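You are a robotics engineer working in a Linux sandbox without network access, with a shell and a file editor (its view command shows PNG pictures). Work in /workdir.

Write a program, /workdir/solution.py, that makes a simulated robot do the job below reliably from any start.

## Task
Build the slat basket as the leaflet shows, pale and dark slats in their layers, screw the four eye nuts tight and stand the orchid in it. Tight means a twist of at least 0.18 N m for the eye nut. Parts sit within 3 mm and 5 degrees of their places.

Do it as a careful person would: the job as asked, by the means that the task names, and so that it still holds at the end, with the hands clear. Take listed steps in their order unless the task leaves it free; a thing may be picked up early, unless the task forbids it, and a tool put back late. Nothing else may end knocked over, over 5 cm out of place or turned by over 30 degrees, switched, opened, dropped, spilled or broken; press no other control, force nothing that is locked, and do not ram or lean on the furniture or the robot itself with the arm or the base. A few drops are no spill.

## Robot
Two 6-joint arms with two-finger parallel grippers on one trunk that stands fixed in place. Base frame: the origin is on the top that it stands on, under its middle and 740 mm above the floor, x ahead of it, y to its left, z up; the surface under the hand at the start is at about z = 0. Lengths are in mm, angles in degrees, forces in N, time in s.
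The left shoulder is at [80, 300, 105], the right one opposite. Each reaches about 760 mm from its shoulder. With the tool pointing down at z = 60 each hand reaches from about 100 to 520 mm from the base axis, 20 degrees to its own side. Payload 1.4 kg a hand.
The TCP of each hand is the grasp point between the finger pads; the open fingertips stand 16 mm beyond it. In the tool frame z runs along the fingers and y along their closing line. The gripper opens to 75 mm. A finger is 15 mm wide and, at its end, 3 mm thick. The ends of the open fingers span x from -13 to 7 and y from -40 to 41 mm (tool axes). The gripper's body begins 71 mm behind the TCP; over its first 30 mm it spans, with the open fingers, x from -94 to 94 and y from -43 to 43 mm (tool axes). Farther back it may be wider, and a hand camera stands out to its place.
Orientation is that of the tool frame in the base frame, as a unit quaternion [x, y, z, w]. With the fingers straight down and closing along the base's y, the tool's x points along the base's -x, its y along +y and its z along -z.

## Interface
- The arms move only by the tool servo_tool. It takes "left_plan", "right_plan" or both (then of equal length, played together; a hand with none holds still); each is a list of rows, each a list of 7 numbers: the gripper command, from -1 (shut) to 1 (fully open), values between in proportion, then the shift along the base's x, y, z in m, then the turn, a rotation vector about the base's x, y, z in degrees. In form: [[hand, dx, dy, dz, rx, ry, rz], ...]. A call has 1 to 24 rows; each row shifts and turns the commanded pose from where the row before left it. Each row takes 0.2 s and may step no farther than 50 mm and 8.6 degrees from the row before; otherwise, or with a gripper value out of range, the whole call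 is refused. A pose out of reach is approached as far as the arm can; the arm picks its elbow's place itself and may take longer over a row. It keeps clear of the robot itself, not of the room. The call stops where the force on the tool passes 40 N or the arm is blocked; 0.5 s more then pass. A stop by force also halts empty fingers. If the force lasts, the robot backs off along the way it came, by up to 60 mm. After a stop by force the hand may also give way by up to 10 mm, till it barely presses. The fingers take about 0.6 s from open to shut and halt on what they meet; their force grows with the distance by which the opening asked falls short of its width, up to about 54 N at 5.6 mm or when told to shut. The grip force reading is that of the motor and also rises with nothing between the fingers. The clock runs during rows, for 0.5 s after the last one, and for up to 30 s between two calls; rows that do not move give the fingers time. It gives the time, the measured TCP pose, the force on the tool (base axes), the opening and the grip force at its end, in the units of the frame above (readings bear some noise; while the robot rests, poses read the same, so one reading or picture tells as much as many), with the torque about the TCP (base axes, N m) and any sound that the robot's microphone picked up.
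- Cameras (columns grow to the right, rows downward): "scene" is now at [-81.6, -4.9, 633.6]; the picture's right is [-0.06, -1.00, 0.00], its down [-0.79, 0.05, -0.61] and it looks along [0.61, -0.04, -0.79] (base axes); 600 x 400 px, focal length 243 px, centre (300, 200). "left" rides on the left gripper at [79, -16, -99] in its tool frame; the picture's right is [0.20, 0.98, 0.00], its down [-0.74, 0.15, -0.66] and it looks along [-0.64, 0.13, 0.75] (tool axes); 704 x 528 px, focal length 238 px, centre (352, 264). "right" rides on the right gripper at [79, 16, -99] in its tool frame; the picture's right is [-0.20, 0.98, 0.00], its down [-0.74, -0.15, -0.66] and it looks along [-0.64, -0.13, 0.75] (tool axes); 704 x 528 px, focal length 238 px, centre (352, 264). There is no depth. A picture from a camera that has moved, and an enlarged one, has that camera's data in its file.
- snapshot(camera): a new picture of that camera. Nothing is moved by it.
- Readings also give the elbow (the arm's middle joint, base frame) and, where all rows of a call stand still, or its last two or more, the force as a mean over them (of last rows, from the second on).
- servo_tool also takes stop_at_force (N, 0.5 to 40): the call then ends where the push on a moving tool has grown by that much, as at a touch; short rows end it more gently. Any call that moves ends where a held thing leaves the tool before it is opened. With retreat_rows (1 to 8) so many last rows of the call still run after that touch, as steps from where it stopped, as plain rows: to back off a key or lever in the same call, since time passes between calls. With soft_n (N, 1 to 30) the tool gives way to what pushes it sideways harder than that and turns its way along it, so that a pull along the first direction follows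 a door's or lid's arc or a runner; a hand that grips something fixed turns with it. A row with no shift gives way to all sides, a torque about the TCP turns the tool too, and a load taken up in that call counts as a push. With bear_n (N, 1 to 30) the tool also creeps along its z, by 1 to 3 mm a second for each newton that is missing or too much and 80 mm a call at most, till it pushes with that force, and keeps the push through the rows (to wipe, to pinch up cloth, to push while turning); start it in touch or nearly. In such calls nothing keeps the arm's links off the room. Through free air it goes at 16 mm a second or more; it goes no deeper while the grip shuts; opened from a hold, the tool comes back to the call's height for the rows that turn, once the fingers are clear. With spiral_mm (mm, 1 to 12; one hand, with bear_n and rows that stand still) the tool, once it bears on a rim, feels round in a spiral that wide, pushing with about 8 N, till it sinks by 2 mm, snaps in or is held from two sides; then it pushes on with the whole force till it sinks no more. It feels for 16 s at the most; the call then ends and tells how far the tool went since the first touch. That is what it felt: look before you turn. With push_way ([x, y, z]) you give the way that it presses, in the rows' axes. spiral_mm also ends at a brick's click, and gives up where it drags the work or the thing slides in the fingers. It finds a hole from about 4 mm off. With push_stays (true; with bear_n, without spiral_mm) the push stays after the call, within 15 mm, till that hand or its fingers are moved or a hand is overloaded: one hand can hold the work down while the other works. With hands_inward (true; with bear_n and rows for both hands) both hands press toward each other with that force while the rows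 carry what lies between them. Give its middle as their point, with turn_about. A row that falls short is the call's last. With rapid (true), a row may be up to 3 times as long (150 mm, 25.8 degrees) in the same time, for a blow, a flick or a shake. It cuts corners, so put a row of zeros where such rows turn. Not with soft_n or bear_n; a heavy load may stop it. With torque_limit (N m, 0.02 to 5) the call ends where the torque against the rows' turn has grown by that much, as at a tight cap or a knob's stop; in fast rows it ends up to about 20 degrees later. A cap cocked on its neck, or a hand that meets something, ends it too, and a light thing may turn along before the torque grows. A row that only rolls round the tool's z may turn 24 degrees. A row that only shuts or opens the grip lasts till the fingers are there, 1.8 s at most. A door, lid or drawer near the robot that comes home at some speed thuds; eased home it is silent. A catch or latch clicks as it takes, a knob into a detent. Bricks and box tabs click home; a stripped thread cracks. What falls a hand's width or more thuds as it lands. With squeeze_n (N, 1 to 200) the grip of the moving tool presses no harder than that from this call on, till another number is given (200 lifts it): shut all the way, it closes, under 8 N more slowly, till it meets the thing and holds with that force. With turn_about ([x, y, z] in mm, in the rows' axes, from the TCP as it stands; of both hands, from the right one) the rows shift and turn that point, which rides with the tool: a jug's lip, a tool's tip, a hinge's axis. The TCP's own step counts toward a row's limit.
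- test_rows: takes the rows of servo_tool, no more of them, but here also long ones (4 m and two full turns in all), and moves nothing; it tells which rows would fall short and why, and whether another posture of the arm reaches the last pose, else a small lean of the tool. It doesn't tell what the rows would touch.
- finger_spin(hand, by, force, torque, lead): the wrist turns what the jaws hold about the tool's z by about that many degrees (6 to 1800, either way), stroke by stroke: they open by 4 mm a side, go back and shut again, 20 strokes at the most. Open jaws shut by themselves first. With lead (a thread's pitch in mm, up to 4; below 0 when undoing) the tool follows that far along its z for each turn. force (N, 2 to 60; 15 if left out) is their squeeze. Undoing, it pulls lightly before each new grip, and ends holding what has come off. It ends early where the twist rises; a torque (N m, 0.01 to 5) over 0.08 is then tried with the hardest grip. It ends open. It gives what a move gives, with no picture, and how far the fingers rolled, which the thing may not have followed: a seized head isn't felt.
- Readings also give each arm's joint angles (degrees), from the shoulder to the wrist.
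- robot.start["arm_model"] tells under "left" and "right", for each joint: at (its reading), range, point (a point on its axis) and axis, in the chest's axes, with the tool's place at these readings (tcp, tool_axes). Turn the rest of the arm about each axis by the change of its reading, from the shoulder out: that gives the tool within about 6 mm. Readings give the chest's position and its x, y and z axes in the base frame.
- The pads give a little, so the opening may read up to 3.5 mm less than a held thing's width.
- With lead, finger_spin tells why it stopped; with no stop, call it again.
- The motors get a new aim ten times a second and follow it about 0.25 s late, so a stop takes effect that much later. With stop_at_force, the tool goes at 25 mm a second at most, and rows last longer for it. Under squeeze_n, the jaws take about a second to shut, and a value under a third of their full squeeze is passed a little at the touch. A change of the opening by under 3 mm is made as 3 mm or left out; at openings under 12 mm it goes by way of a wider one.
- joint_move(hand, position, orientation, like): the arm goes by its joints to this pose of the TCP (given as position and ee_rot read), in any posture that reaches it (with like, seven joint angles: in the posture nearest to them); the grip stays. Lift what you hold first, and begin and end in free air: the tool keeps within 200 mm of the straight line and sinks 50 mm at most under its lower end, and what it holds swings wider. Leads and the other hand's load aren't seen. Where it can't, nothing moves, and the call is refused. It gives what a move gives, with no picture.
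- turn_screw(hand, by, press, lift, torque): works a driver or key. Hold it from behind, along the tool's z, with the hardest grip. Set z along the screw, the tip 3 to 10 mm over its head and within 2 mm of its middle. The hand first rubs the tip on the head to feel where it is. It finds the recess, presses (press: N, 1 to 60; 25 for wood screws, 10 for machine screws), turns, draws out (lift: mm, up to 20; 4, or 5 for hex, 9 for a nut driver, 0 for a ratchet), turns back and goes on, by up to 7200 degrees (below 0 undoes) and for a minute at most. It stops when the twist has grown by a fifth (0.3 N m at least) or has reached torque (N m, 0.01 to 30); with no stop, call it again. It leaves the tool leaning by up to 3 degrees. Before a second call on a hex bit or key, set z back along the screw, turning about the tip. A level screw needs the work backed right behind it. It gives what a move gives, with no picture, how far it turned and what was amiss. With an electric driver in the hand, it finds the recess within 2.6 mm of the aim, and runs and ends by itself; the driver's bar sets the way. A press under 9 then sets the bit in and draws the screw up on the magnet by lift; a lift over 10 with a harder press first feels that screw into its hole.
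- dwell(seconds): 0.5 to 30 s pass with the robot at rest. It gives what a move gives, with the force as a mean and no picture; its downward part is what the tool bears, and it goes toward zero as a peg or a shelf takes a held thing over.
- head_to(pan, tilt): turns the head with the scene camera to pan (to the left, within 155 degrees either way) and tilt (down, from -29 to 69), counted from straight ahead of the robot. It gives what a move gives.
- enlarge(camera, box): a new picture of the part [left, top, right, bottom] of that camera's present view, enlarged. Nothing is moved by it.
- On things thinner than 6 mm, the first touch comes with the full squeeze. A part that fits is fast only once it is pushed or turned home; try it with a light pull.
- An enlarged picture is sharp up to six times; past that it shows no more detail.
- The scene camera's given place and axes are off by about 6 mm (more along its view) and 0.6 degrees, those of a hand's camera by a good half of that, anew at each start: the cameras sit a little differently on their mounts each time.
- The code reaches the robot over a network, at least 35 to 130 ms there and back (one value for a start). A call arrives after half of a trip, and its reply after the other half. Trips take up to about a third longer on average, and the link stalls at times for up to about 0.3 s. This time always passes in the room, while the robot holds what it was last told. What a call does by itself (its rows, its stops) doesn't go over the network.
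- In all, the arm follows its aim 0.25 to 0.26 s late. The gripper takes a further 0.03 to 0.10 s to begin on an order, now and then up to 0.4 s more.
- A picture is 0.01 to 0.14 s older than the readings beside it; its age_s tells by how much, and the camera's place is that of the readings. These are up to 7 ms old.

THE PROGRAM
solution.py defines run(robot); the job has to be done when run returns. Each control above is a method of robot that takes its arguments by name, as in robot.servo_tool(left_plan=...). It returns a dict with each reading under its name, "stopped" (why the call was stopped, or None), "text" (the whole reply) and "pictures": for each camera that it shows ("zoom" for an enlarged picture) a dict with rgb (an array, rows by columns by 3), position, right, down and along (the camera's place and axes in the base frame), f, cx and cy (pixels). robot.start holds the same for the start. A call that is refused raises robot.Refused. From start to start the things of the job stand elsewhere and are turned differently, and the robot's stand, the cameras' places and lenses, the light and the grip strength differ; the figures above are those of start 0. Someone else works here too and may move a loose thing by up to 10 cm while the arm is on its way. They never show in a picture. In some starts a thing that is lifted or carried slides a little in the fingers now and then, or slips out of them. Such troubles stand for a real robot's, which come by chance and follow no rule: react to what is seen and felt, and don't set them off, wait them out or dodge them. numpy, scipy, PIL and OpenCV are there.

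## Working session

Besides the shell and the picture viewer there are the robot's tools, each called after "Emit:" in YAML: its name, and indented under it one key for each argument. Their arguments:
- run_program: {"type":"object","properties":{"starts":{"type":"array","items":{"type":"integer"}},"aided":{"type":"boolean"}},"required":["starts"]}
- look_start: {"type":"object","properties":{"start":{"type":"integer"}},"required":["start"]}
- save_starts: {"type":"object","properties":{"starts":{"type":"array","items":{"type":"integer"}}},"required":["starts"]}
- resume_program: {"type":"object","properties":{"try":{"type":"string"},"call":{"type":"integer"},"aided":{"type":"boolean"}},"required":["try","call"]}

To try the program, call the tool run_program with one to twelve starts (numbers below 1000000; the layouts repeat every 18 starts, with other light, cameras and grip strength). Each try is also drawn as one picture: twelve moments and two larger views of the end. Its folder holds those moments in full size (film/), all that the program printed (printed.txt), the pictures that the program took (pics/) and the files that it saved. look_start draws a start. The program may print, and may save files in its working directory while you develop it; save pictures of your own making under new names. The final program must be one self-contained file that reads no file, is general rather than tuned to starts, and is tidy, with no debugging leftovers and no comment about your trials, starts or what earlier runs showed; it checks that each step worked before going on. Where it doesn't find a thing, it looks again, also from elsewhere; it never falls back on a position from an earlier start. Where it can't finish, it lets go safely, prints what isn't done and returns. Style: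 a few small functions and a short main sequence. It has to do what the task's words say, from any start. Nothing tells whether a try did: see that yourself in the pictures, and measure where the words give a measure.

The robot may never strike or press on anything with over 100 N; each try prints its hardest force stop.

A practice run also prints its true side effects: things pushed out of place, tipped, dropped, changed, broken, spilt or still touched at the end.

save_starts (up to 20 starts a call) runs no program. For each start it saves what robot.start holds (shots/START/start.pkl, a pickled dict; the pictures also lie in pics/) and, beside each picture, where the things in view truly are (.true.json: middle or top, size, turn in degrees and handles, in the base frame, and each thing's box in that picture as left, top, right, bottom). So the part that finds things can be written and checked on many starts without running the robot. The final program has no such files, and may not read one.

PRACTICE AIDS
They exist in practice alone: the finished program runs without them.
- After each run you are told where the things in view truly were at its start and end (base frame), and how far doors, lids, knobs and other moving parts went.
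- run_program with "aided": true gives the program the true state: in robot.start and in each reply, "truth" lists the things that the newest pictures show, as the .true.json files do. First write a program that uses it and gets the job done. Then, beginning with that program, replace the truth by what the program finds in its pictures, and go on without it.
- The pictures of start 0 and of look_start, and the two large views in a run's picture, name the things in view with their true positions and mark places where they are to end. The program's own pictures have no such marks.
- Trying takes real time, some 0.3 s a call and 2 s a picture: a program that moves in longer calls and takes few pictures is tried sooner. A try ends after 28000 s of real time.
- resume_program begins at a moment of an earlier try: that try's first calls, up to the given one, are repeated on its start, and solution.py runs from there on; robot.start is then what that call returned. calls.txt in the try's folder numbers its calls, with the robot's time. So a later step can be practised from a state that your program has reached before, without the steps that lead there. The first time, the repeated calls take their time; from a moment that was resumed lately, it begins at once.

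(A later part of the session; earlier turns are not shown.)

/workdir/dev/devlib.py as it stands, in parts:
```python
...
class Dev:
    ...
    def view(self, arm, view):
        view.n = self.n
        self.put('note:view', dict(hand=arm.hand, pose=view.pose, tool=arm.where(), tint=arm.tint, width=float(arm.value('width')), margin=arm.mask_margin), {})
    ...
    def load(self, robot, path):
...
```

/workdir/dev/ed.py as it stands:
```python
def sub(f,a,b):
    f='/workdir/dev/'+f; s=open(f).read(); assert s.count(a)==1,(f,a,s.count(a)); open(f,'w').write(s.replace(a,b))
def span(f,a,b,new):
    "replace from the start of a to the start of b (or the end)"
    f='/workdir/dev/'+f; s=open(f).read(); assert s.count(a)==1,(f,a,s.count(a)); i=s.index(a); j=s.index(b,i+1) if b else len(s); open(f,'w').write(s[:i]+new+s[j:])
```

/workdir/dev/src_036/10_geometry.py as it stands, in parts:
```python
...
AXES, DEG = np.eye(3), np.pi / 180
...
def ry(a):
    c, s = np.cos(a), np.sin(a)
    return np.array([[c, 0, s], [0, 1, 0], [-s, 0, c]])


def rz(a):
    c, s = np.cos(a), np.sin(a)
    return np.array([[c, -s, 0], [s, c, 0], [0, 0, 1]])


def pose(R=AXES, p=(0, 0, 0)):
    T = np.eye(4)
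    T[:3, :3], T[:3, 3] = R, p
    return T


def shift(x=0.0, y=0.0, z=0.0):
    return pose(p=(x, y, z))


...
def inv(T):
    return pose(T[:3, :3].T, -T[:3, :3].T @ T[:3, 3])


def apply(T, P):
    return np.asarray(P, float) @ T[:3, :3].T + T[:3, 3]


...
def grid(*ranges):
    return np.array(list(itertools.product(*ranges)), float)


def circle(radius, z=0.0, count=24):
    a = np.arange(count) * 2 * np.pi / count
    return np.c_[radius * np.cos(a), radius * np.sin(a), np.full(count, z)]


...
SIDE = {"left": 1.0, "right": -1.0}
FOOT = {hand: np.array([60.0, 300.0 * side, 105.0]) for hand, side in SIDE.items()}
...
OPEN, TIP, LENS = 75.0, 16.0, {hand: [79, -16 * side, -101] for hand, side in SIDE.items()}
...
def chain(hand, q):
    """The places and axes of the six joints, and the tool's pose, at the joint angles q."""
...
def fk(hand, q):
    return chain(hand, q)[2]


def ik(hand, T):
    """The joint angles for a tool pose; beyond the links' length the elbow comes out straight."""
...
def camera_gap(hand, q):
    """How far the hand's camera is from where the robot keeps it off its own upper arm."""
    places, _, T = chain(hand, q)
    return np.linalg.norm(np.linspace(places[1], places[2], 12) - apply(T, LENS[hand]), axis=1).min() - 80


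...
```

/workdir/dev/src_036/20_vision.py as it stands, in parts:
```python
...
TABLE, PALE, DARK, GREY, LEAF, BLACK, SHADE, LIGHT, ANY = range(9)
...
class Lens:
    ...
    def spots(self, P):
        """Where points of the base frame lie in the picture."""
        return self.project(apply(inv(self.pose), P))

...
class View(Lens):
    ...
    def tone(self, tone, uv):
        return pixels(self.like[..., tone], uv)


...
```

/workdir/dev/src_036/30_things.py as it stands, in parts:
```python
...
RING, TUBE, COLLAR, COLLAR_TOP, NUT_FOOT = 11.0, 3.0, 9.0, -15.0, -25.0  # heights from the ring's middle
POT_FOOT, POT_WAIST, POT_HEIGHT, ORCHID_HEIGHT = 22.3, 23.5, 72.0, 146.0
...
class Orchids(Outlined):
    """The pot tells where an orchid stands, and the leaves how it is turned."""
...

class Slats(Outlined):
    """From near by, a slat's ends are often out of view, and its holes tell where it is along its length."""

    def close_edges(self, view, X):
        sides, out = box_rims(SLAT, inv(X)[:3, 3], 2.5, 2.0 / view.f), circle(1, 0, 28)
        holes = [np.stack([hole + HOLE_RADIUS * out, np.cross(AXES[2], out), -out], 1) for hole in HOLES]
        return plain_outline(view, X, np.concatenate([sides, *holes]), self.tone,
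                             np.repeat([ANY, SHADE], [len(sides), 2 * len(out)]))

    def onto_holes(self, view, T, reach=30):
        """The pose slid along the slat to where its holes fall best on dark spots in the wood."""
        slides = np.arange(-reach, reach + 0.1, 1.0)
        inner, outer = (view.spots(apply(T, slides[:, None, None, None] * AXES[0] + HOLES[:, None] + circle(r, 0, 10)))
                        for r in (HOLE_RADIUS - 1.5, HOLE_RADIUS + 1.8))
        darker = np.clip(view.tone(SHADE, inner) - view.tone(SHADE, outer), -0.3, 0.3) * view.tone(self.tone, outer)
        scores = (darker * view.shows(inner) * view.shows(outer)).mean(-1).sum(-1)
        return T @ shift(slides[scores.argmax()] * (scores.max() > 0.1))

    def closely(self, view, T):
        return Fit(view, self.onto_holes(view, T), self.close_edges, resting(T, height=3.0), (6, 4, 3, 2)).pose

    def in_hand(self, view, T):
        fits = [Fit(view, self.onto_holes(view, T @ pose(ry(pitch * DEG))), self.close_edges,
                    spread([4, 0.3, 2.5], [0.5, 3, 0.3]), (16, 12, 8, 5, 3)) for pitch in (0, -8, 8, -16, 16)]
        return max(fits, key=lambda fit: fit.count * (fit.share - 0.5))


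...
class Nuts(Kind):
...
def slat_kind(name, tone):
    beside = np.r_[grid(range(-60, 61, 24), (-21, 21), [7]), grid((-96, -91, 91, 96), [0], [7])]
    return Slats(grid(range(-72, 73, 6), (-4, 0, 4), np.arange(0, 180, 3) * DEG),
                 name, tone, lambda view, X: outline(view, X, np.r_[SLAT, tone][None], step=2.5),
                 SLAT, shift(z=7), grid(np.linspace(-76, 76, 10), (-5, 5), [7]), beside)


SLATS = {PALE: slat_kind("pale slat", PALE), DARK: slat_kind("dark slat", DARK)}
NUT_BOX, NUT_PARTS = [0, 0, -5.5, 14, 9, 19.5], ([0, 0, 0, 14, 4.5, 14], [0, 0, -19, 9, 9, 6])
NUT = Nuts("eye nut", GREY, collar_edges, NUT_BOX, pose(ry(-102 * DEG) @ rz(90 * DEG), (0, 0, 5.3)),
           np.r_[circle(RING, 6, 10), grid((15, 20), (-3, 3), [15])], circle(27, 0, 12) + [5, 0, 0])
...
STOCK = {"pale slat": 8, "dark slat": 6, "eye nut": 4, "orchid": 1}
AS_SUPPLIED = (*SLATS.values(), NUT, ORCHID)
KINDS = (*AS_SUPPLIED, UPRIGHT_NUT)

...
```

```bash
cd /workdir/dev; cat > /tmp/a.py <<'E'
import sys; sys.path.insert(0,'/workdir/dev'); from off import *
rows=[]
for run in sorted(os.path.basename(d) for d in glob.glob('/workdir/runs/03[2-6]_*')):
    if not os.path.exists(f'/workdir/runs/{run}/log.pkl'): continue
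    for n,name,kw,r in log(run):
        if name=='servo_tool':
            hand=[k for k in kw if 'plan' in k][0][:-5]; T=pose(Rot.from_quat(r[hand+'_ee_rot']).as_matrix(),r[hand+'_position']); q=ik(hand,T)
            bad="robot's body" in r['text']
            if q[2]>125*DEG or bad:
                places,_,T=chain(hand,q); L=apply(T,LENS[hand]); 
                rows.append((bad,run[2:],n,hand[0],(q/DEG).round(),camera_gap(hand,q),np.linalg.norm((L-FOOT[hand])[:2]),L[2],np.linalg.norm(L-places[1]),L-FOOT[hand]))
print(len(rows))
for r in sorted(rows,key=lambda r:r[6])[:45]: print(*r[:5],*np.round(r[5:9]),r[9].round())
print()
for r in rows:
    if r[0]: print(*r[:5],*np.round(r[5:9]),r[9].round())
E
python3 /tmp/a.py
```

```text
1457
False 2_start22 577 r [-10. -37. 133.  66.  94.   4.] -17.0 45.0 178.0 78.0 [43. 13. 73.]
True 2_start21 447 l [ 16. -45. 135.  58.  97.   2.] -13.0 51.0 169.0 72.0 [ 44. -26.  64.]
False 2_start22 569 r [ -9. -40. 135.  60.  95.   4.] -15.0 52.0 167.0 71.0 [51. 12. 62.]
False 2_start21 537 l [ 14. -45. 135.  57.  96.   1.] -12.0 54.0 167.0 71.0 [ 49. -23.  62.]
True 2_start22 567 r [ -9. -40. 135.  60.  94.   5.] -15.0 54.0 165.0 70.0 [52. 13. 60.]
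False 2_start22 573 r [ -9. -30. 130.  68.  95.   4.] -8.0 55.0 188.0 91.0 [54. 11. 83.]
False 2_start21 467 l [ 14. -44. 134.  57.  96.   0.] -10.0 56.0 169.0 73.0 [ 51. -23.  64.]
False 2_start21 453 l [ 14. -44. 134.  57.  96.   0.] -9.0 56.0 170.0 74.0 [ 51. -23.  65.]
False 2_start22 565 r [ -9. -32. 132.  65.  94.   5.] -11.0 56.0 178.0 82.0 [54. 13. 73.]
False 2_start21 463 l [ 13. -44. 134.  57.  96.   0.] -10.0 56.0 169.0 74.0 [ 52. -22.  64.]
False 2_start21 465 l [ 14. -44. 135.  56.  96.   1.] -10.0 56.0 167.0 72.0 [ 51. -23.  62.]
False 2_start21 711 l [ 15. -45. 136.  56.  96.   2.] -12.0 56.0 164.0 69.0 [ 50. -26.  59.]
True 2_start21 531 l [ 15. -44. 135.  57.  96.   1.] -10.0 57.0 167.0 73.0 [ 51. -25.  62.]
False 2_start21 449 l [ 13. -44. 134.  57.  96.   0.] -9.0 57.0 169.0 74.0 [ 52. -22.  64.]
False 2_start21 713 l [ 15. -44. 135.  56.  96.   2.] -10.0 57.0 167.0 72.0 [ 51. -26.  62.]
False 2_start21 547 l [ 14. -44. 135.  56.  96.   0.] -11.0 57.0 165.0 71.0 [ 52. -23.  60.]
False 2_start21 707 l [ 16. -44. 135.  56.  97.   2.] -11.0 57.0 165.0 71.0 [ 50. -28.  60.]
False 2_start21 539 l [ 14. -44. 135.  55.  96.   0.] -11.0 57.0 164.0 70.0 [ 53. -23.  59.]
False 2_start21 457 l [ 15. -44. 134.  57.  96.   1.] -8.0 58.0 169.0 75.0 [ 52. -25.  64.]
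False 2_start21 617 l [ 13. -44. 135.  56.  95.  -0.] -10.0 58.0 167.0 73.0 [ 54. -22.  62.]
True 2_start21 703 l [ 16. -45. 136.  56.  97.   3.] -12.0 58.0 163.0 69.0 [ 50. -29.  58.]
False 2_start21 533 l [ 14. -44. 136.  55.  96.   1.] -12.0 58.0 163.0 69.0 [ 53. -24.  58.]
True 2_start21 615 l [ 13. -44. 135.  56.  95.  -0.] -10.0 58.0 166.0 72.0 [ 54. -22.  61.]
False 2_start21 721 l [ 15. -44. 135.  56.  96.   1.] -11.0 58.0 164.0 71.0 [ 52. -26.  59.]
False 2_start21 723 l [ 15. -44. 135.  56.  96.   1.] -11.0 58.0 164.0 71.0 [ 52. -26.  59.]
False 2_start21 551 l [ 15. -44. 135.  56.  97.   1.] -10.0 58.0 165.0 71.0 [ 53. -25.  60.]
False 2_start21 625 l [ 15. -44. 135.  56.  96.   1.] -9.0 59.0 167.0 73.0 [ 53. -26.  62.]
False 2_start22 833 r [-11. -43. 135.  59.  89.   7.] -7.0 59.0 169.0 78.0 [55. 22. 64.]
False 2_start21 633 l [ 14. -44. 134.  56.  96.   1.] -8.0 59.0 168.0 74.0 [ 54. -24.  63.]
False 2_start21 717 l [ 15. -44. 135.  56.  96.   1.] -9.0 59.0 165.0 72.0 [ 53. -26.  60.]
False 2_start21 629 l [ 13. -43. 134.  56.  96.   0.] -8.0 60.0 168.0 74.0 [ 55. -23.  63.]
False 2_start22 831 r [-11. -43. 135.  59.  89.   7.] -7.0 60.0 169.0 78.0 [55. 22. 64.]
False 2_start21 631 l [ 14. -43. 134.  56.  96.   1.] -8.0 60.0 168.0 75.0 [ 54. -25.  63.]
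True 2_start21 783 l [ 17. -45. 136.  55.  98.   2.] -10.0 60.0 163.0 71.0 [ 53. -28.  58.]
False 2_start21 455 l [ 14. -43. 134.  56.  96.   1.] -7.0 60.0 169.0 75.0 [ 55. -24.  64.]
False 2_start21 623 l [ 15. -44. 135.  56.  97.   1.] -8.0 60.0 167.0 74.0 [ 54. -26.  62.]
False 2_start21 461 l [ 14. -43. 133.  56.  96.   0.] -5.0 60.0 171.0 78.0 [ 55. -24.  66.]
False 2_start22 851 r [-11. -43. 135.  58.  89.   7.] -7.0 60.0 168.0 77.0 [56. 22. 63.]
False 2_start22 854 r [-11. -43. 135.  58.  89.   7.] -7.0 60.0 168.0 77.0 [56. 22. 63.]
False 2_start22 843 r [-10. -43. 135.  58.  90.   8.] -6.0 60.0 168.0 78.0 [56. 24. 63.]
True 2_start21 699 l [ 16. -44. 136.  55.  97.   2.] -11.0 61.0 162.0 70.0 [ 54. -28.  57.]
False 2_start22 579 r [-10. -33. 131.  63.  94.   4.] -6.0 61.0 179.0 85.0 [60. 10. 74.]
False 2_start20 1267 l [ 15. -48. 142.  55.  95.  14.] -19.0 61.0 144.0 61.0 [ 36. -49.  39.]
False 2_start20 1264 l [ 14. -48. 142.  55.  95.  13.] -19.0 61.0 144.0 61.0 [ 37. -49.  39.]
False 2_start22 583 r [ -9. -33. 131.  63.  95.   5.] -5.0 61.0 178.0 85.0 [60. 11. 73.]

True 2_start20 1177 l [ 22. -48. 142.  53.  95.  14.] -18.0 65.0 141.0 62.0 [ 33. -56.  36.]
True 2_start20 1179 l [ 21. -48. 142.  53.  95.  12.] -18.0 65.0 142.0 62.0 [ 37. -54.  37.]
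True 2_start20 1261 l [ 15. -48. 142.  54.  95.  14.] -18.0 64.0 142.0 62.0 [ 38. -51.  37.]
True 2_start20 1357 l [ 17. -48. 143.  54.  96.  15.] -18.0 65.0 140.0 62.0 [ 36. -54.  35.]
True 2_start20 1441 l [ 16. -48. 142.  54.  95.  15.] -18.0 64.0 141.0 62.0 [ 37. -53.  36.]
True 2_start20 1537 l [ 18. -48. 142.  54.  96.  15.] -18.0 64.0 140.0 62.0 [ 35. -54.  35.]
True 2_start21 447 l [ 16. -45. 135.  58.  97.   2.] -13.0 51.0 169.0 72.0 [ 44. -26.  64.]
True 2_start21 531 l [ 15. -44. 135.  57.  96.   1.] -10.0 57.0 167.0 73.0 [ 51. -25.  62.]
True 2_start21 615 l [ 13. -44. 135.  56.  95.  -0.] -10.0 58.0 166.0 72.0 [ 54. -22.  61.]
True 2_start21 699 l [ 16. -44. 136.  55.  97.   2.] -11.0 61.0 162.0 70.0 [ 54. -28.  57.]
True 2_start21 703 l [ 16. -45. 136.  56.  97.   3.] -12.0 58.0 163.0 69.0 [ 50. -29.  58.]
True 2_start21 783 l [ 17. -45. 136.  55.  98.   2.] -10.0 60.0 163.0 71.0 [ 53. -28.  58.]
True 2_start22 553 r [-11. -27. 136.  56.  93.   2.] -14.0 70.0 151.0 69.0 [70.  5. 46.]
True 2_start22 557 r [ -9. -26. 138.  53.  94.   4.] -13.0 76.0 139.0 67.0 [76. 10. 34.]
True 2_start22 558 r [ -9. -26. 138.  53.  94.   4.] -13.0 76.0 139.0 67.0 [76. 10. 34.]
True 2_start22 559 r [ -9. -26. 138.  53.  94.   4.] -13.0 76.0 139.0 67.0 [76. 10. 34.]
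True 2_start22 567 r [ -9. -40. 135.  60.  94.   5.] -15.0 54.0 165.0 70.0 [52. 13. 60.]
True 2_start22 647 r [ -5. -39. 138.  49.  95.   0.] -10.0 76.0 147.0 70.0 [76.  4. 42.]
True 2_start22 648 r [ -5. -39. 138.  49.  95.   0.] -10.0 76.0 147.0 70.0 [76.  4. 42.]
True 2_start22 733 r [ -3. -40. 138.  50.  92.   2.] -11.0 73.0 147.0 69.0 [71. 15. 42.]
True 2_start22 819 r [-11. -35. 140.  52.  89.   6.] -14.0 72.0 141.0 66.0 [70. 18. 36.]
True 2_start22 822 r [-11. -35. 140.  51.  89.   6.] -15.0 73.0 139.0 65.0 [71. 18. 34.]
True 2_start22 823 r [-11. -35. 140.  51.  89.   7.] -15.0 73.0 139.0 65.0 [71. 18. 34.]
True 2_start22 824 r [-11. -35. 140.  51.  89.   7.] -15.0 73.0 139.0 65.0 [71. 18. 34.]
True 2_start22 825 r [-11. -35. 140.  51.  89.   7.] -15.0 73.0 139.0 65.0 [71. 18. 34.]
True 2_start22 913 r [ -6. -40. 137.  52.  97.   2.] -11.0 70.0 152.0 69.0 [70.  3. 47.]
True 2_start22 914 r [ -6. -40. 137.  51.  97.   2.] -11.0 71.0 151.0 69.0 [71.  4. 46.]
True 2_start23 269 l [ 20. -46. 144.  67.  67. -58.] -8.0 78.0 129.0 72.0 [67. 41. 24.]
True 2_start23 273 l [ 19. -46. 147.  65.  67. -58.] -11.0 78.0 114.0 69.0 [65. 43.  9.]
True 2_start23 274 l [ 19. -46. 147.  65.  67. -58.] -11.0 78.0 114.0 69.0 [65. 43.  9.]
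True 2_start23 275 l [ 19. -46. 147.  65.  67. -58.] -11.0 78.0 114.0 69.0 [65. 43.  9.]
True 2_start23 363 l [ 16. -47. 143.  68.  68. -54.] -12.0 71.0 132.0 68.0 [55. 46. 27.]
True 2_start23 366 l [ 17. -48. 144.  67.  68. -54.] -14.0 71.0 128.0 66.0 [55. 45. 23.]
True 2_start23 367 l [ 17. -48. 145.  67.  68. -54.] -14.0 71.0 128.0 66.0 [54. 45. 23.]
True 2_start23 368 l [ 17. -48. 145.  67.  68. -54.] -14.0 70.0 127.0 66.0 [54. 45. 22.]
True 2_start23 369 l [ 17. -48. 145.  68.  68. -54.] -14.0 70.0 127.0 66.0 [54. 45. 22.]
True 2_start23 617 l [ 17. -47. 144.  68.  68. -54.] -13.0 72.0 129.0 67.0 [56. 45. 24.]
True 2_start23 620 l [ 17. -47. 145.  67.  68. -54.] -14.0 72.0 127.0 66.0 [57. 44. 22.]
True 2_start23 621 l [ 18. -47. 145.  67.  68. -54.] -14.0 72.0 127.0 66.0 [57. 44. 22.]
True 2_start23 622 l [ 18. -47. 145.  67.  68. -54.] -14.0 72.0 127.0 66.0 [57. 44. 22.]
True 2_start23 623 l [ 18. -47. 145.  67.  68. -54.] -14.0 72.0 127.0 66.0 [57. 44. 22.]
True 2_start23 713 l [ 19. -48. 144.  68.  68. -55.] -12.0 72.0 132.0 68.0 [57. 44. 27.]
True 2_start23 716 l [ 20. -48. 144.  67.  69. -53.] -14.0 70.0 129.0 66.0 [56. 42. 24.]
True 2_start23 717 l [ 20. -48. 144.  67.  68. -53.] -15.0 69.0 129.0 65.0 [55. 42. 24.]
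True 2_start23 718 l [ 20. -48. 144.  67.  68. -53.] -15.0 69.0 129.0 65.0 [55. 42. 24.]
True 2_start23 719 l [ 20. -48. 144.  67.  68. -53.] -15.0 69.0 129.0 65.0 [55. 42. 24.]
True 2_start24 157 r [ 41. -28. 139.  51.  79. -23.] -13.0 80.0 133.0 67.0 [72. 35. 28.]
True 2_start24 160 r [ 42. -28. 139.  51.  80. -23.] -13.0 81.0 132.0 67.0 [72. 36. 27.]
True 2_start24 161 r [ 42. -28. 139.  51.  80. -23.] -13.0 81.0 132.0 67.0 [72. 36. 27.]
True 2_start24 162 r [ 42. -28. 139.  51.  80. -23.] -13.0 81.0 132.0 67.0 [72. 36. 27.]
True 2_start24 163 r [ 42. -28. 139.  51.  80. -23.] -13.0 81.0 132.0 67.0 [72. 36. 27.]
True 2_start24 251 r [ 43. -27. 139.  51.  80. -21.] -12.0 81.0 132.0 68.0 [70. 41. 27.]
True 2_start24 254 r [ 43. -27. 139.  51.  80. -21.] -13.0 81.0 132.0 67.0 [70. 40. 27.]
True 2_start24 255 r [ 43. -27. 139.  51.  80. -21.] -13.0 81.0 132.0 67.0 [70. 40. 27.]
True 2_start24 256 r [ 43. -27. 139.  51.  80. -21.] -13.0 81.0 132.0 67.0 [70. 40. 27.]
True 2_start24 257 r [ 43. -27. 139.  51.  80. -21.] -13.0 81.0 132.0 67.0 [70. 40. 27.]
True 2_start24 345 r [ 42. -28. 138.  52.  80. -23.] -12.0 81.0 135.0 68.0 [72. 37. 30.]
True 2_start24 348 r [ 42. -27. 139.  50.  80. -23.] -12.0 82.0 129.0 68.0 [73. 38. 24.]
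True 2_start24 349 r [ 42. -27. 139.  50.  80. -22.] -12.0 82.0 129.0 68.0 [73. 38. 24.]
True 2_start24 350 r [ 42. -27. 139.  50.  80. -22.] -12.0 82.0 129.0 68.0 [73. 38. 24.]
True 2_start24 351 r [ 42. -27. 139.  50.  80. -22.] -13.0 82.0 129.0 67.0 [73. 38. 24.]
True 2_start24 439 r [ 43. -28. 138.  52.  80. -22.] -12.0 80.0 136.0 68.0 [70. 38. 31.]
True 2_start24 442 r [ 44. -26. 140.  48.  81. -21.] -13.0 84.0 124.0 67.0 [72. 44. 19.]
True 2_start24 443 r [ 44. -26. 140.  48.  81. -21.] -13.0 84.0 124.0 67.0 [72. 44. 19.]
True 2_start24 444 r [ 44. -26. 140.  48.  81. -21.] -13.0 84.0 124.0 67.0 [72. 44. 19.]
True 2_start24 445 r [ 44. -26. 140.  48.  81. -21.] -13.0 84.0 124.0 67.0 [72. 44. 19.]
True 2_start24 533 r [ 41. -28. 139.  51.  79. -23.] -13.0 81.0 133.0 67.0 [72. 36. 28.]
True 2_start24 536 r [ 41. -28. 139.  51.  79. -23.] -13.0 80.0 133.0 67.0 [72. 35. 28.]
True 2_start24 537 r [ 41. -28. 139.  51.  79. -23.] -13.0 80.0 133.0 67.0 [72. 35. 28.]
True 2_start24 538 r [ 41. -28. 139.  51.  79. -23.] -13.0 80.0 133.0 67.0 [72. 35. 28.]
True 2_start24 539 r [ 41. -28. 139.  51.  79. -23.] -13.0 80.0 133.0 67.0 [72. 35. 28.]
True 2_start24 540 r [ 41. -28. 139.  51.  79. -23.] -13.0 80.0 132.0 67.0 [72. 35. 27.]
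True 6_start51 428 l [ 38. -44. 156.  27. 106.  23.] 20.0 112.0 71.0 100.0 [ 56. -97. -34.]
True 6_start66 362 l [ 21. -42. 143.  69. 116.  66.] 32.0 124.0 128.0 112.0 [  61. -108.   23.]
True 6_start66 421 l [ 21. -41. 142.  70. 115.  68.] 35.0 127.0 130.0 115.0 [  62. -110.   25.]
True 6_start66 552 l [ 17. -42. 144.  65. 110.  60.] 33.0 124.0 129.0 113.0 [  60. -109.   24.]
True 6_start67 208 l [ 68. -48. 145.  70. 127.  74.] 20.0 117.0 110.0 100.0 [ -17. -115.    5.]
```

```bash
cd /workdir/dev; cat > /tmp/a.py <<'E'
import sys; sys.path.insert(0,'/workdir/dev'); from off import *
rows=[]
for run in sorted(os.path.basename(d) for d in glob.glob('/workdir/runs/03[2-6]_*')):
    if not os.path.exists(f'/workdir/runs/{run}/log.pkl'): continue
    for n,name,kw,r in log(run):
        if name=='servo_tool':
            hand=[k for k in kw if 'plan' in k][0][:-5]; T=pose(Rot.from_quat(r[hand+'_ee_rot']).as_matrix(),r[hand+'_position']); q=ik(hand,T)
            rows.append(("robot's body" in r['text'],run,n,hand,q))
pickle.dump(rows,open('/tmp/rows.pkl','wb'))
# camera positions on the inner side
out=[]
for bad,run,n,hand,q in rows:
    T=fk(hand,q); L=apply(T,LENS[hand])*[1,SIDE[hand],1]
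    if L[0]<200 and L[1]<235 and L[2]<190: out.append((np.round(L).tolist(),bad,run[2:],n,hand[0],(q/DEG).round().tolist()))
print(len(out))
for o in sorted(out,key=lambda o:o[0][0]+.5*o[0][2])[:22]: print(*o)
E
python3 /tmp/a.py
```

```text
739
[-2.0, 65.0, 98.0] False 2_start23 146 r [81.0, -4.0, 130.0, 46.0, 106.0, 66.0]
[-1.0, 65.0, 97.0] False 2_start23 147 r [81.0, -4.0, 131.0, 46.0, 106.0, 66.0]
[-9.0, 117.0, 127.0] False 5_start43 187 l [102.0, -28.0, 136.0, 30.0, 124.0, 34.0]
[-3.0, 65.0, 116.0] False 2_start23 145 r [82.0, -6.0, 128.0, 50.0, 106.0, 67.0]
[2.0, 95.0, 107.0] False 5_start43 184 l [98.0, -25.0, 140.0, 20.0, 122.0, 31.0]
[-8.0, 116.0, 131.0] False 5_start43 181 l [101.0, -30.0, 136.0, 29.0, 124.0, 33.0]
[-8.0, 116.0, 132.0] False 5_start43 183 l [101.0, -30.0, 136.0, 29.0, 124.0, 33.0]
[15.0, 80.0, 88.0] False 5_start43 186 l [94.0, -20.0, 141.0, 11.0, 120.0, 27.0]
[15.0, 79.0, 89.0] False 5_start43 185 l [94.0, -20.0, 141.0, 11.0, 120.0, 28.0]
[-5.0, 68.0, 135.0] False 2_start23 148 r [82.0, -7.0, 124.0, 56.0, 106.0, 67.0]
[18.0, 96.0, 90.0] False 6_start67 146 r [77.0, -12.0, 138.0, 42.0, 109.0, 60.0]
[18.0, 97.0, 91.0] False 6_start67 145 r [77.0, -13.0, 138.0, 42.0, 109.0, 60.0]
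[-5.0, 67.0, 138.0] False 2_start23 144 r [82.0, -7.0, 124.0, 56.0, 106.0, 67.0]
[-4.0, 66.0, 138.0] False 2_start23 142 r [82.0, -7.0, 124.0, 55.0, 106.0, 67.0]
[16.0, 94.0, 108.0] False 6_start67 144 r [78.0, -14.0, 134.0, 47.0, 110.0, 61.0]
[-3.0, 109.0, 154.0] False 5_start43 179 l [96.0, -23.0, 128.0, 37.0, 116.0, 32.0]
[12.0, 96.0, 131.0] False 6_start67 143 r [79.0, -15.0, 130.0, 53.0, 109.0, 61.0]
[15.0, 98.0, 127.0] False 6_start67 147 r [78.0, -15.0, 131.0, 52.0, 109.0, 60.0]
[13.0, 96.0, 132.0] False 6_start67 141 r [78.0, -15.0, 130.0, 53.0, 109.0, 61.0]
[66.0, -45.0, 49.0] False 6_start50 891 l [80.0, 16.0, 114.0, 44.0, 129.0, 81.0]
[66.0, -44.0, 50.0] False 6_start50 892 l [80.0, 16.0, 113.0, 44.0, 129.0, 81.0]
[80.0, 84.0, 31.0] False 6_start50 900 r [74.0, -8.0, 146.0, 9.0, 120.0, 35.0]
```

```bash
cd /workdir/dev; cat > /tmp/a.py <<'E'
import sys; sys.path.insert(0,'/workdir/dev'); from off import *
rows=[r for r in pickle.load(open('/tmp/rows.pkl','rb')) if r[4][2]>125*DEG]
def segs(r):
    places,_,T=chain(r[3],r[4]); P=np.r_[np.linspace(places[1],places[2],12),np.linspace(places[0]-[0,0,70],places[0],4)]
    return apply(inv(T),P)*[1,SIDE[r[3]],1]
bad=np.array([segs(r) for r in rows if r[0] and r[1].startswith('036')]); good=np.array([segs(r) for r in rows if not r[0]])
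out=[]
for p in grid(range(0,131,10),range(-90,91,10),range(-180,-40,10)):
    for name,sl in (('upper',slice(0,12)),('foot',slice(12,16))):
        b=np.linalg.norm(bad[:,sl]-p,axis=-1).min(1); g=np.linalg.norm(good[:,sl]-p,axis=-1).min(1)
        out.append(((g<b.max()-2).sum(),round(float(np.ptp(b)),1),name,p.tolist(),b.round().tolist()))
for o in sorted(out,key=lambda o:o[0]/10+o[1])[:12]: print(o)
E
python3 /tmp/a.py
```

```text
(np.int64(32), 9.6, 'upper', [10.0, 80.0, -180.0], [85.0, 82.0, 84.0, 79.0, 75.0])
(np.int64(40), 8.9, 'upper', [20.0, 80.0, -180.0], [75.0, 80.0, 82.0, 75.0, 73.0])
(np.int64(44), 9.5, 'upper', [30.0, 90.0, -180.0], [68.0, 71.0, 74.0, 64.0, 67.0])
(np.int64(30), 11.3, 'upper', [0.0, 70.0, -180.0], [93.0, 94.0, 95.0, 91.0, 84.0])
(np.int64(43), 10.0, 'upper', [30.0, 80.0, -170.0], [67.0, 73.0, 76.0, 68.0, 66.0])
(np.int64(33), 11.1, 'upper', [20.0, 70.0, -160.0], [75.0, 76.0, 78.0, 72.0, 67.0])
(np.int64(40), 10.4, 'upper', [30.0, 80.0, -160.0], [68.0, 66.0, 69.0, 61.0, 59.0])
(np.int64(36), 10.9, 'upper', [20.0, 80.0, -170.0], [77.0, 74.0, 77.0, 71.0, 66.0])
(np.int64(45), 10.0, 'upper', [60.0, 80.0, -130.0], [55.0, 51.0, 54.0, 45.0, 45.0])
(np.int64(42), 10.4, 'upper', [40.0, 80.0, -150.0], [60.0, 59.0, 63.0, 54.0, 52.0])
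(np.int64(44), 10.3, 'upper', [40.0, 90.0, -170.0], [62.0, 65.0, 68.0, 57.0, 61.0])
(np.int64(39), 10.9, 'upper', [20.0, 90.0, -180.0], [78.0, 72.0, 75.0, 67.0, 67.0])
```

```bash
cd /workdir/dev; cat > /tmp/e.py <<'E'
from ed import *
sub('src/10_geometry.py','''    """How far the hand's camera is from where the robot keeps it off its own upper arm."""
    places, _, T = chain(hand, q)
    return np.linalg.norm(np.linspace(places[1], places[2], 12) - apply(T, LENS[hand]), axis=1).min() - 80
''','''    """How far the hand's camera and flank are from where the robot keeps them off its own upper arm."""
    places, _, T = chain(hand, q)
    points = apply(T, [LENS[hand], [20, 80 * SIDE[hand], -180]])
    return np.linalg.norm(np.linspace(places[1], places[2], 12)[:, None] - points, axis=-1).min() - 80
''')
f='src/30_things.py'
span(f,'SLATS = {PALE','STOCK =','''def nut_kind(rest):
    body = apply(rest, np.r_[circle(RING, 0, 10)[:, [0, 2, 1]], circle(5, -20, 4)])
    return Nuts("eye nut", GREY, collar_edges, [0, 0, -5.5, 14, 9, 19.5], rest, body, circle(27, 0, 12) + body.mean(0) * [1, 1, 0])


SLATS = {PALE: slat_kind("pale slat", PALE), DARK: slat_kind("dark slat", DARK)}
NUT_PARTS = ([0, 0, 0, 14, 4.5, 14], [0, 0, -19, 9, 9, 6])
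FLAT_NUT = nut_kind(pose(ry(-102 * DEG) @ rz(90 * DEG), (0, 0, 5.3)))
EDGEWISE_NUT = nut_kind(pose(ry(-78 * DEG), (0, 0, RING + TUBE)))
UPRIGHT_NUT = nut_kind(shift(z=-NUT_FOOT))
ORCHID = Orchids(grid(range(-60, 61, 3), range(-60, 61, 3), [0]),
                 "orchid", BLACK, pot_edges, [0, 0, ORCHID_HEIGHT / 2, 42, 30, ORCHID_HEIGHT / 2], pose(),
                 np.concatenate([circle(17, z, 6) for z in (3, 15, 30, 45)]),
                 np.concatenate([circle(r, z, 12) for r, z in ((28, 0), (36, 0), (33, 30))]))
FALLEN_ORCHID = FallenOrchids(grid(range(-78, 7, 6), range(-36, 37, 6), np.arange(0, 360, 10) * DEG),
                              "orchid", BLACK, pot_edges, ORCHID.box, pose(ry(87 * DEG), (0, 0, POT_FOOT)),
                              np.r_[grid(range(5, 70, 12), (-15, 0, 15), [24]), grid(range(85, 121, 5), [0], [27])],
                              np.r_[grid(range(0, 73, 18), (-37, 37), [24]), grid((-22, -30), (-15, 0, 15), [24])])

''')
sub(f,'''AS_SUPPLIED = (*SLATS.values(), NUT, ORCHID)
KINDS = (*AS_SUPPLIED, UPRIGHT_NUT)''','''AS_SUPPLIED = (*SLATS.values(), FLAT_NUT, ORCHID)
KINDS = (*AS_SUPPLIED, EDGEWISE_NUT, UPRIGHT_NUT, FALLEN_ORCHID)''')
sub(f,'''class Slats(Outlined):''','''class FallenOrchids(Orchids):
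    """Lying down, it is told by pot and leaves together, and how it has rolled does not matter."""

    def likeness(self, view, P):
        return np.minimum(super().likeness(view, P) + view.tone(LEAF, view.spots(P)), 1)

    def by_leaves(self, view, T):
        return T, super().by_leaves(view, T)[1]


class Slats(Outlined):''')
E
python3 /tmp/e.py; sed -i -E 's/\bNUT\b/FLAT_NUT/g' src/*.py devlib.py; grep -n "FLAT_NUT" src/*.py devlib.py | cut -c1-170
```

```text
src/30_things.py:206:FLAT_NUT = Nuts("eye nut", GREY, collar_edges, NUT_BOX, pose(ry(-102 * DEG) @ rz(90 * DEG), (0, 0, 5.3)),
src/30_things.py:216:AS_SUPPLIED = (*SLATS.values(), FLAT_NUT, ORCHID)
src/70_handling.py:35:        tool = inv(FLAT_NUT.rest) @ level(0, 0, 0, (way < 0) * np.pi) @ pinching((way, 0, 1.0), 0, way * tilt)
src/70_handling.py:50:        yield Grip(inv(FLAT_NUT.rest) @ frame @ pinching((tilt / 8 - 5, 0, 0), 0, tilt), width + room, width, cost + more + tilt / 40)
src/70_handling.py:70:GRIPS = {**dict.fromkeys(SLATS.values(), cheapest_first(slat_grips())), FLAT_NUT: cheapest_first(righting_grips()),
src/70_handling.py:73:RELAY_GRIPS = {**GRIPS, FLAT_NUT: cheapest_first(lying_nut_grips()),
src/70_handling.py:262:    if thing.kind is not FLAT_NUT:
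src/82_nuts.py:32:    move = fetch(site, FLAT_NUT, list(itertools.islice(spots, 40)))
devlib.py:36:        import gzip; d = pickle.load(gzip.open(path, 'rb')); kinds = {k.name: k for k in (*SLATS.values(), FLAT_NUT, ORCHID)}; kinds['upright'] = UPRIGHT_NUTTraceback (most recent call last):
  File "/tmp/e.py", line 1, in <module>
    from ed import *
ModuleNotFoundError: No module named 'ed'
```

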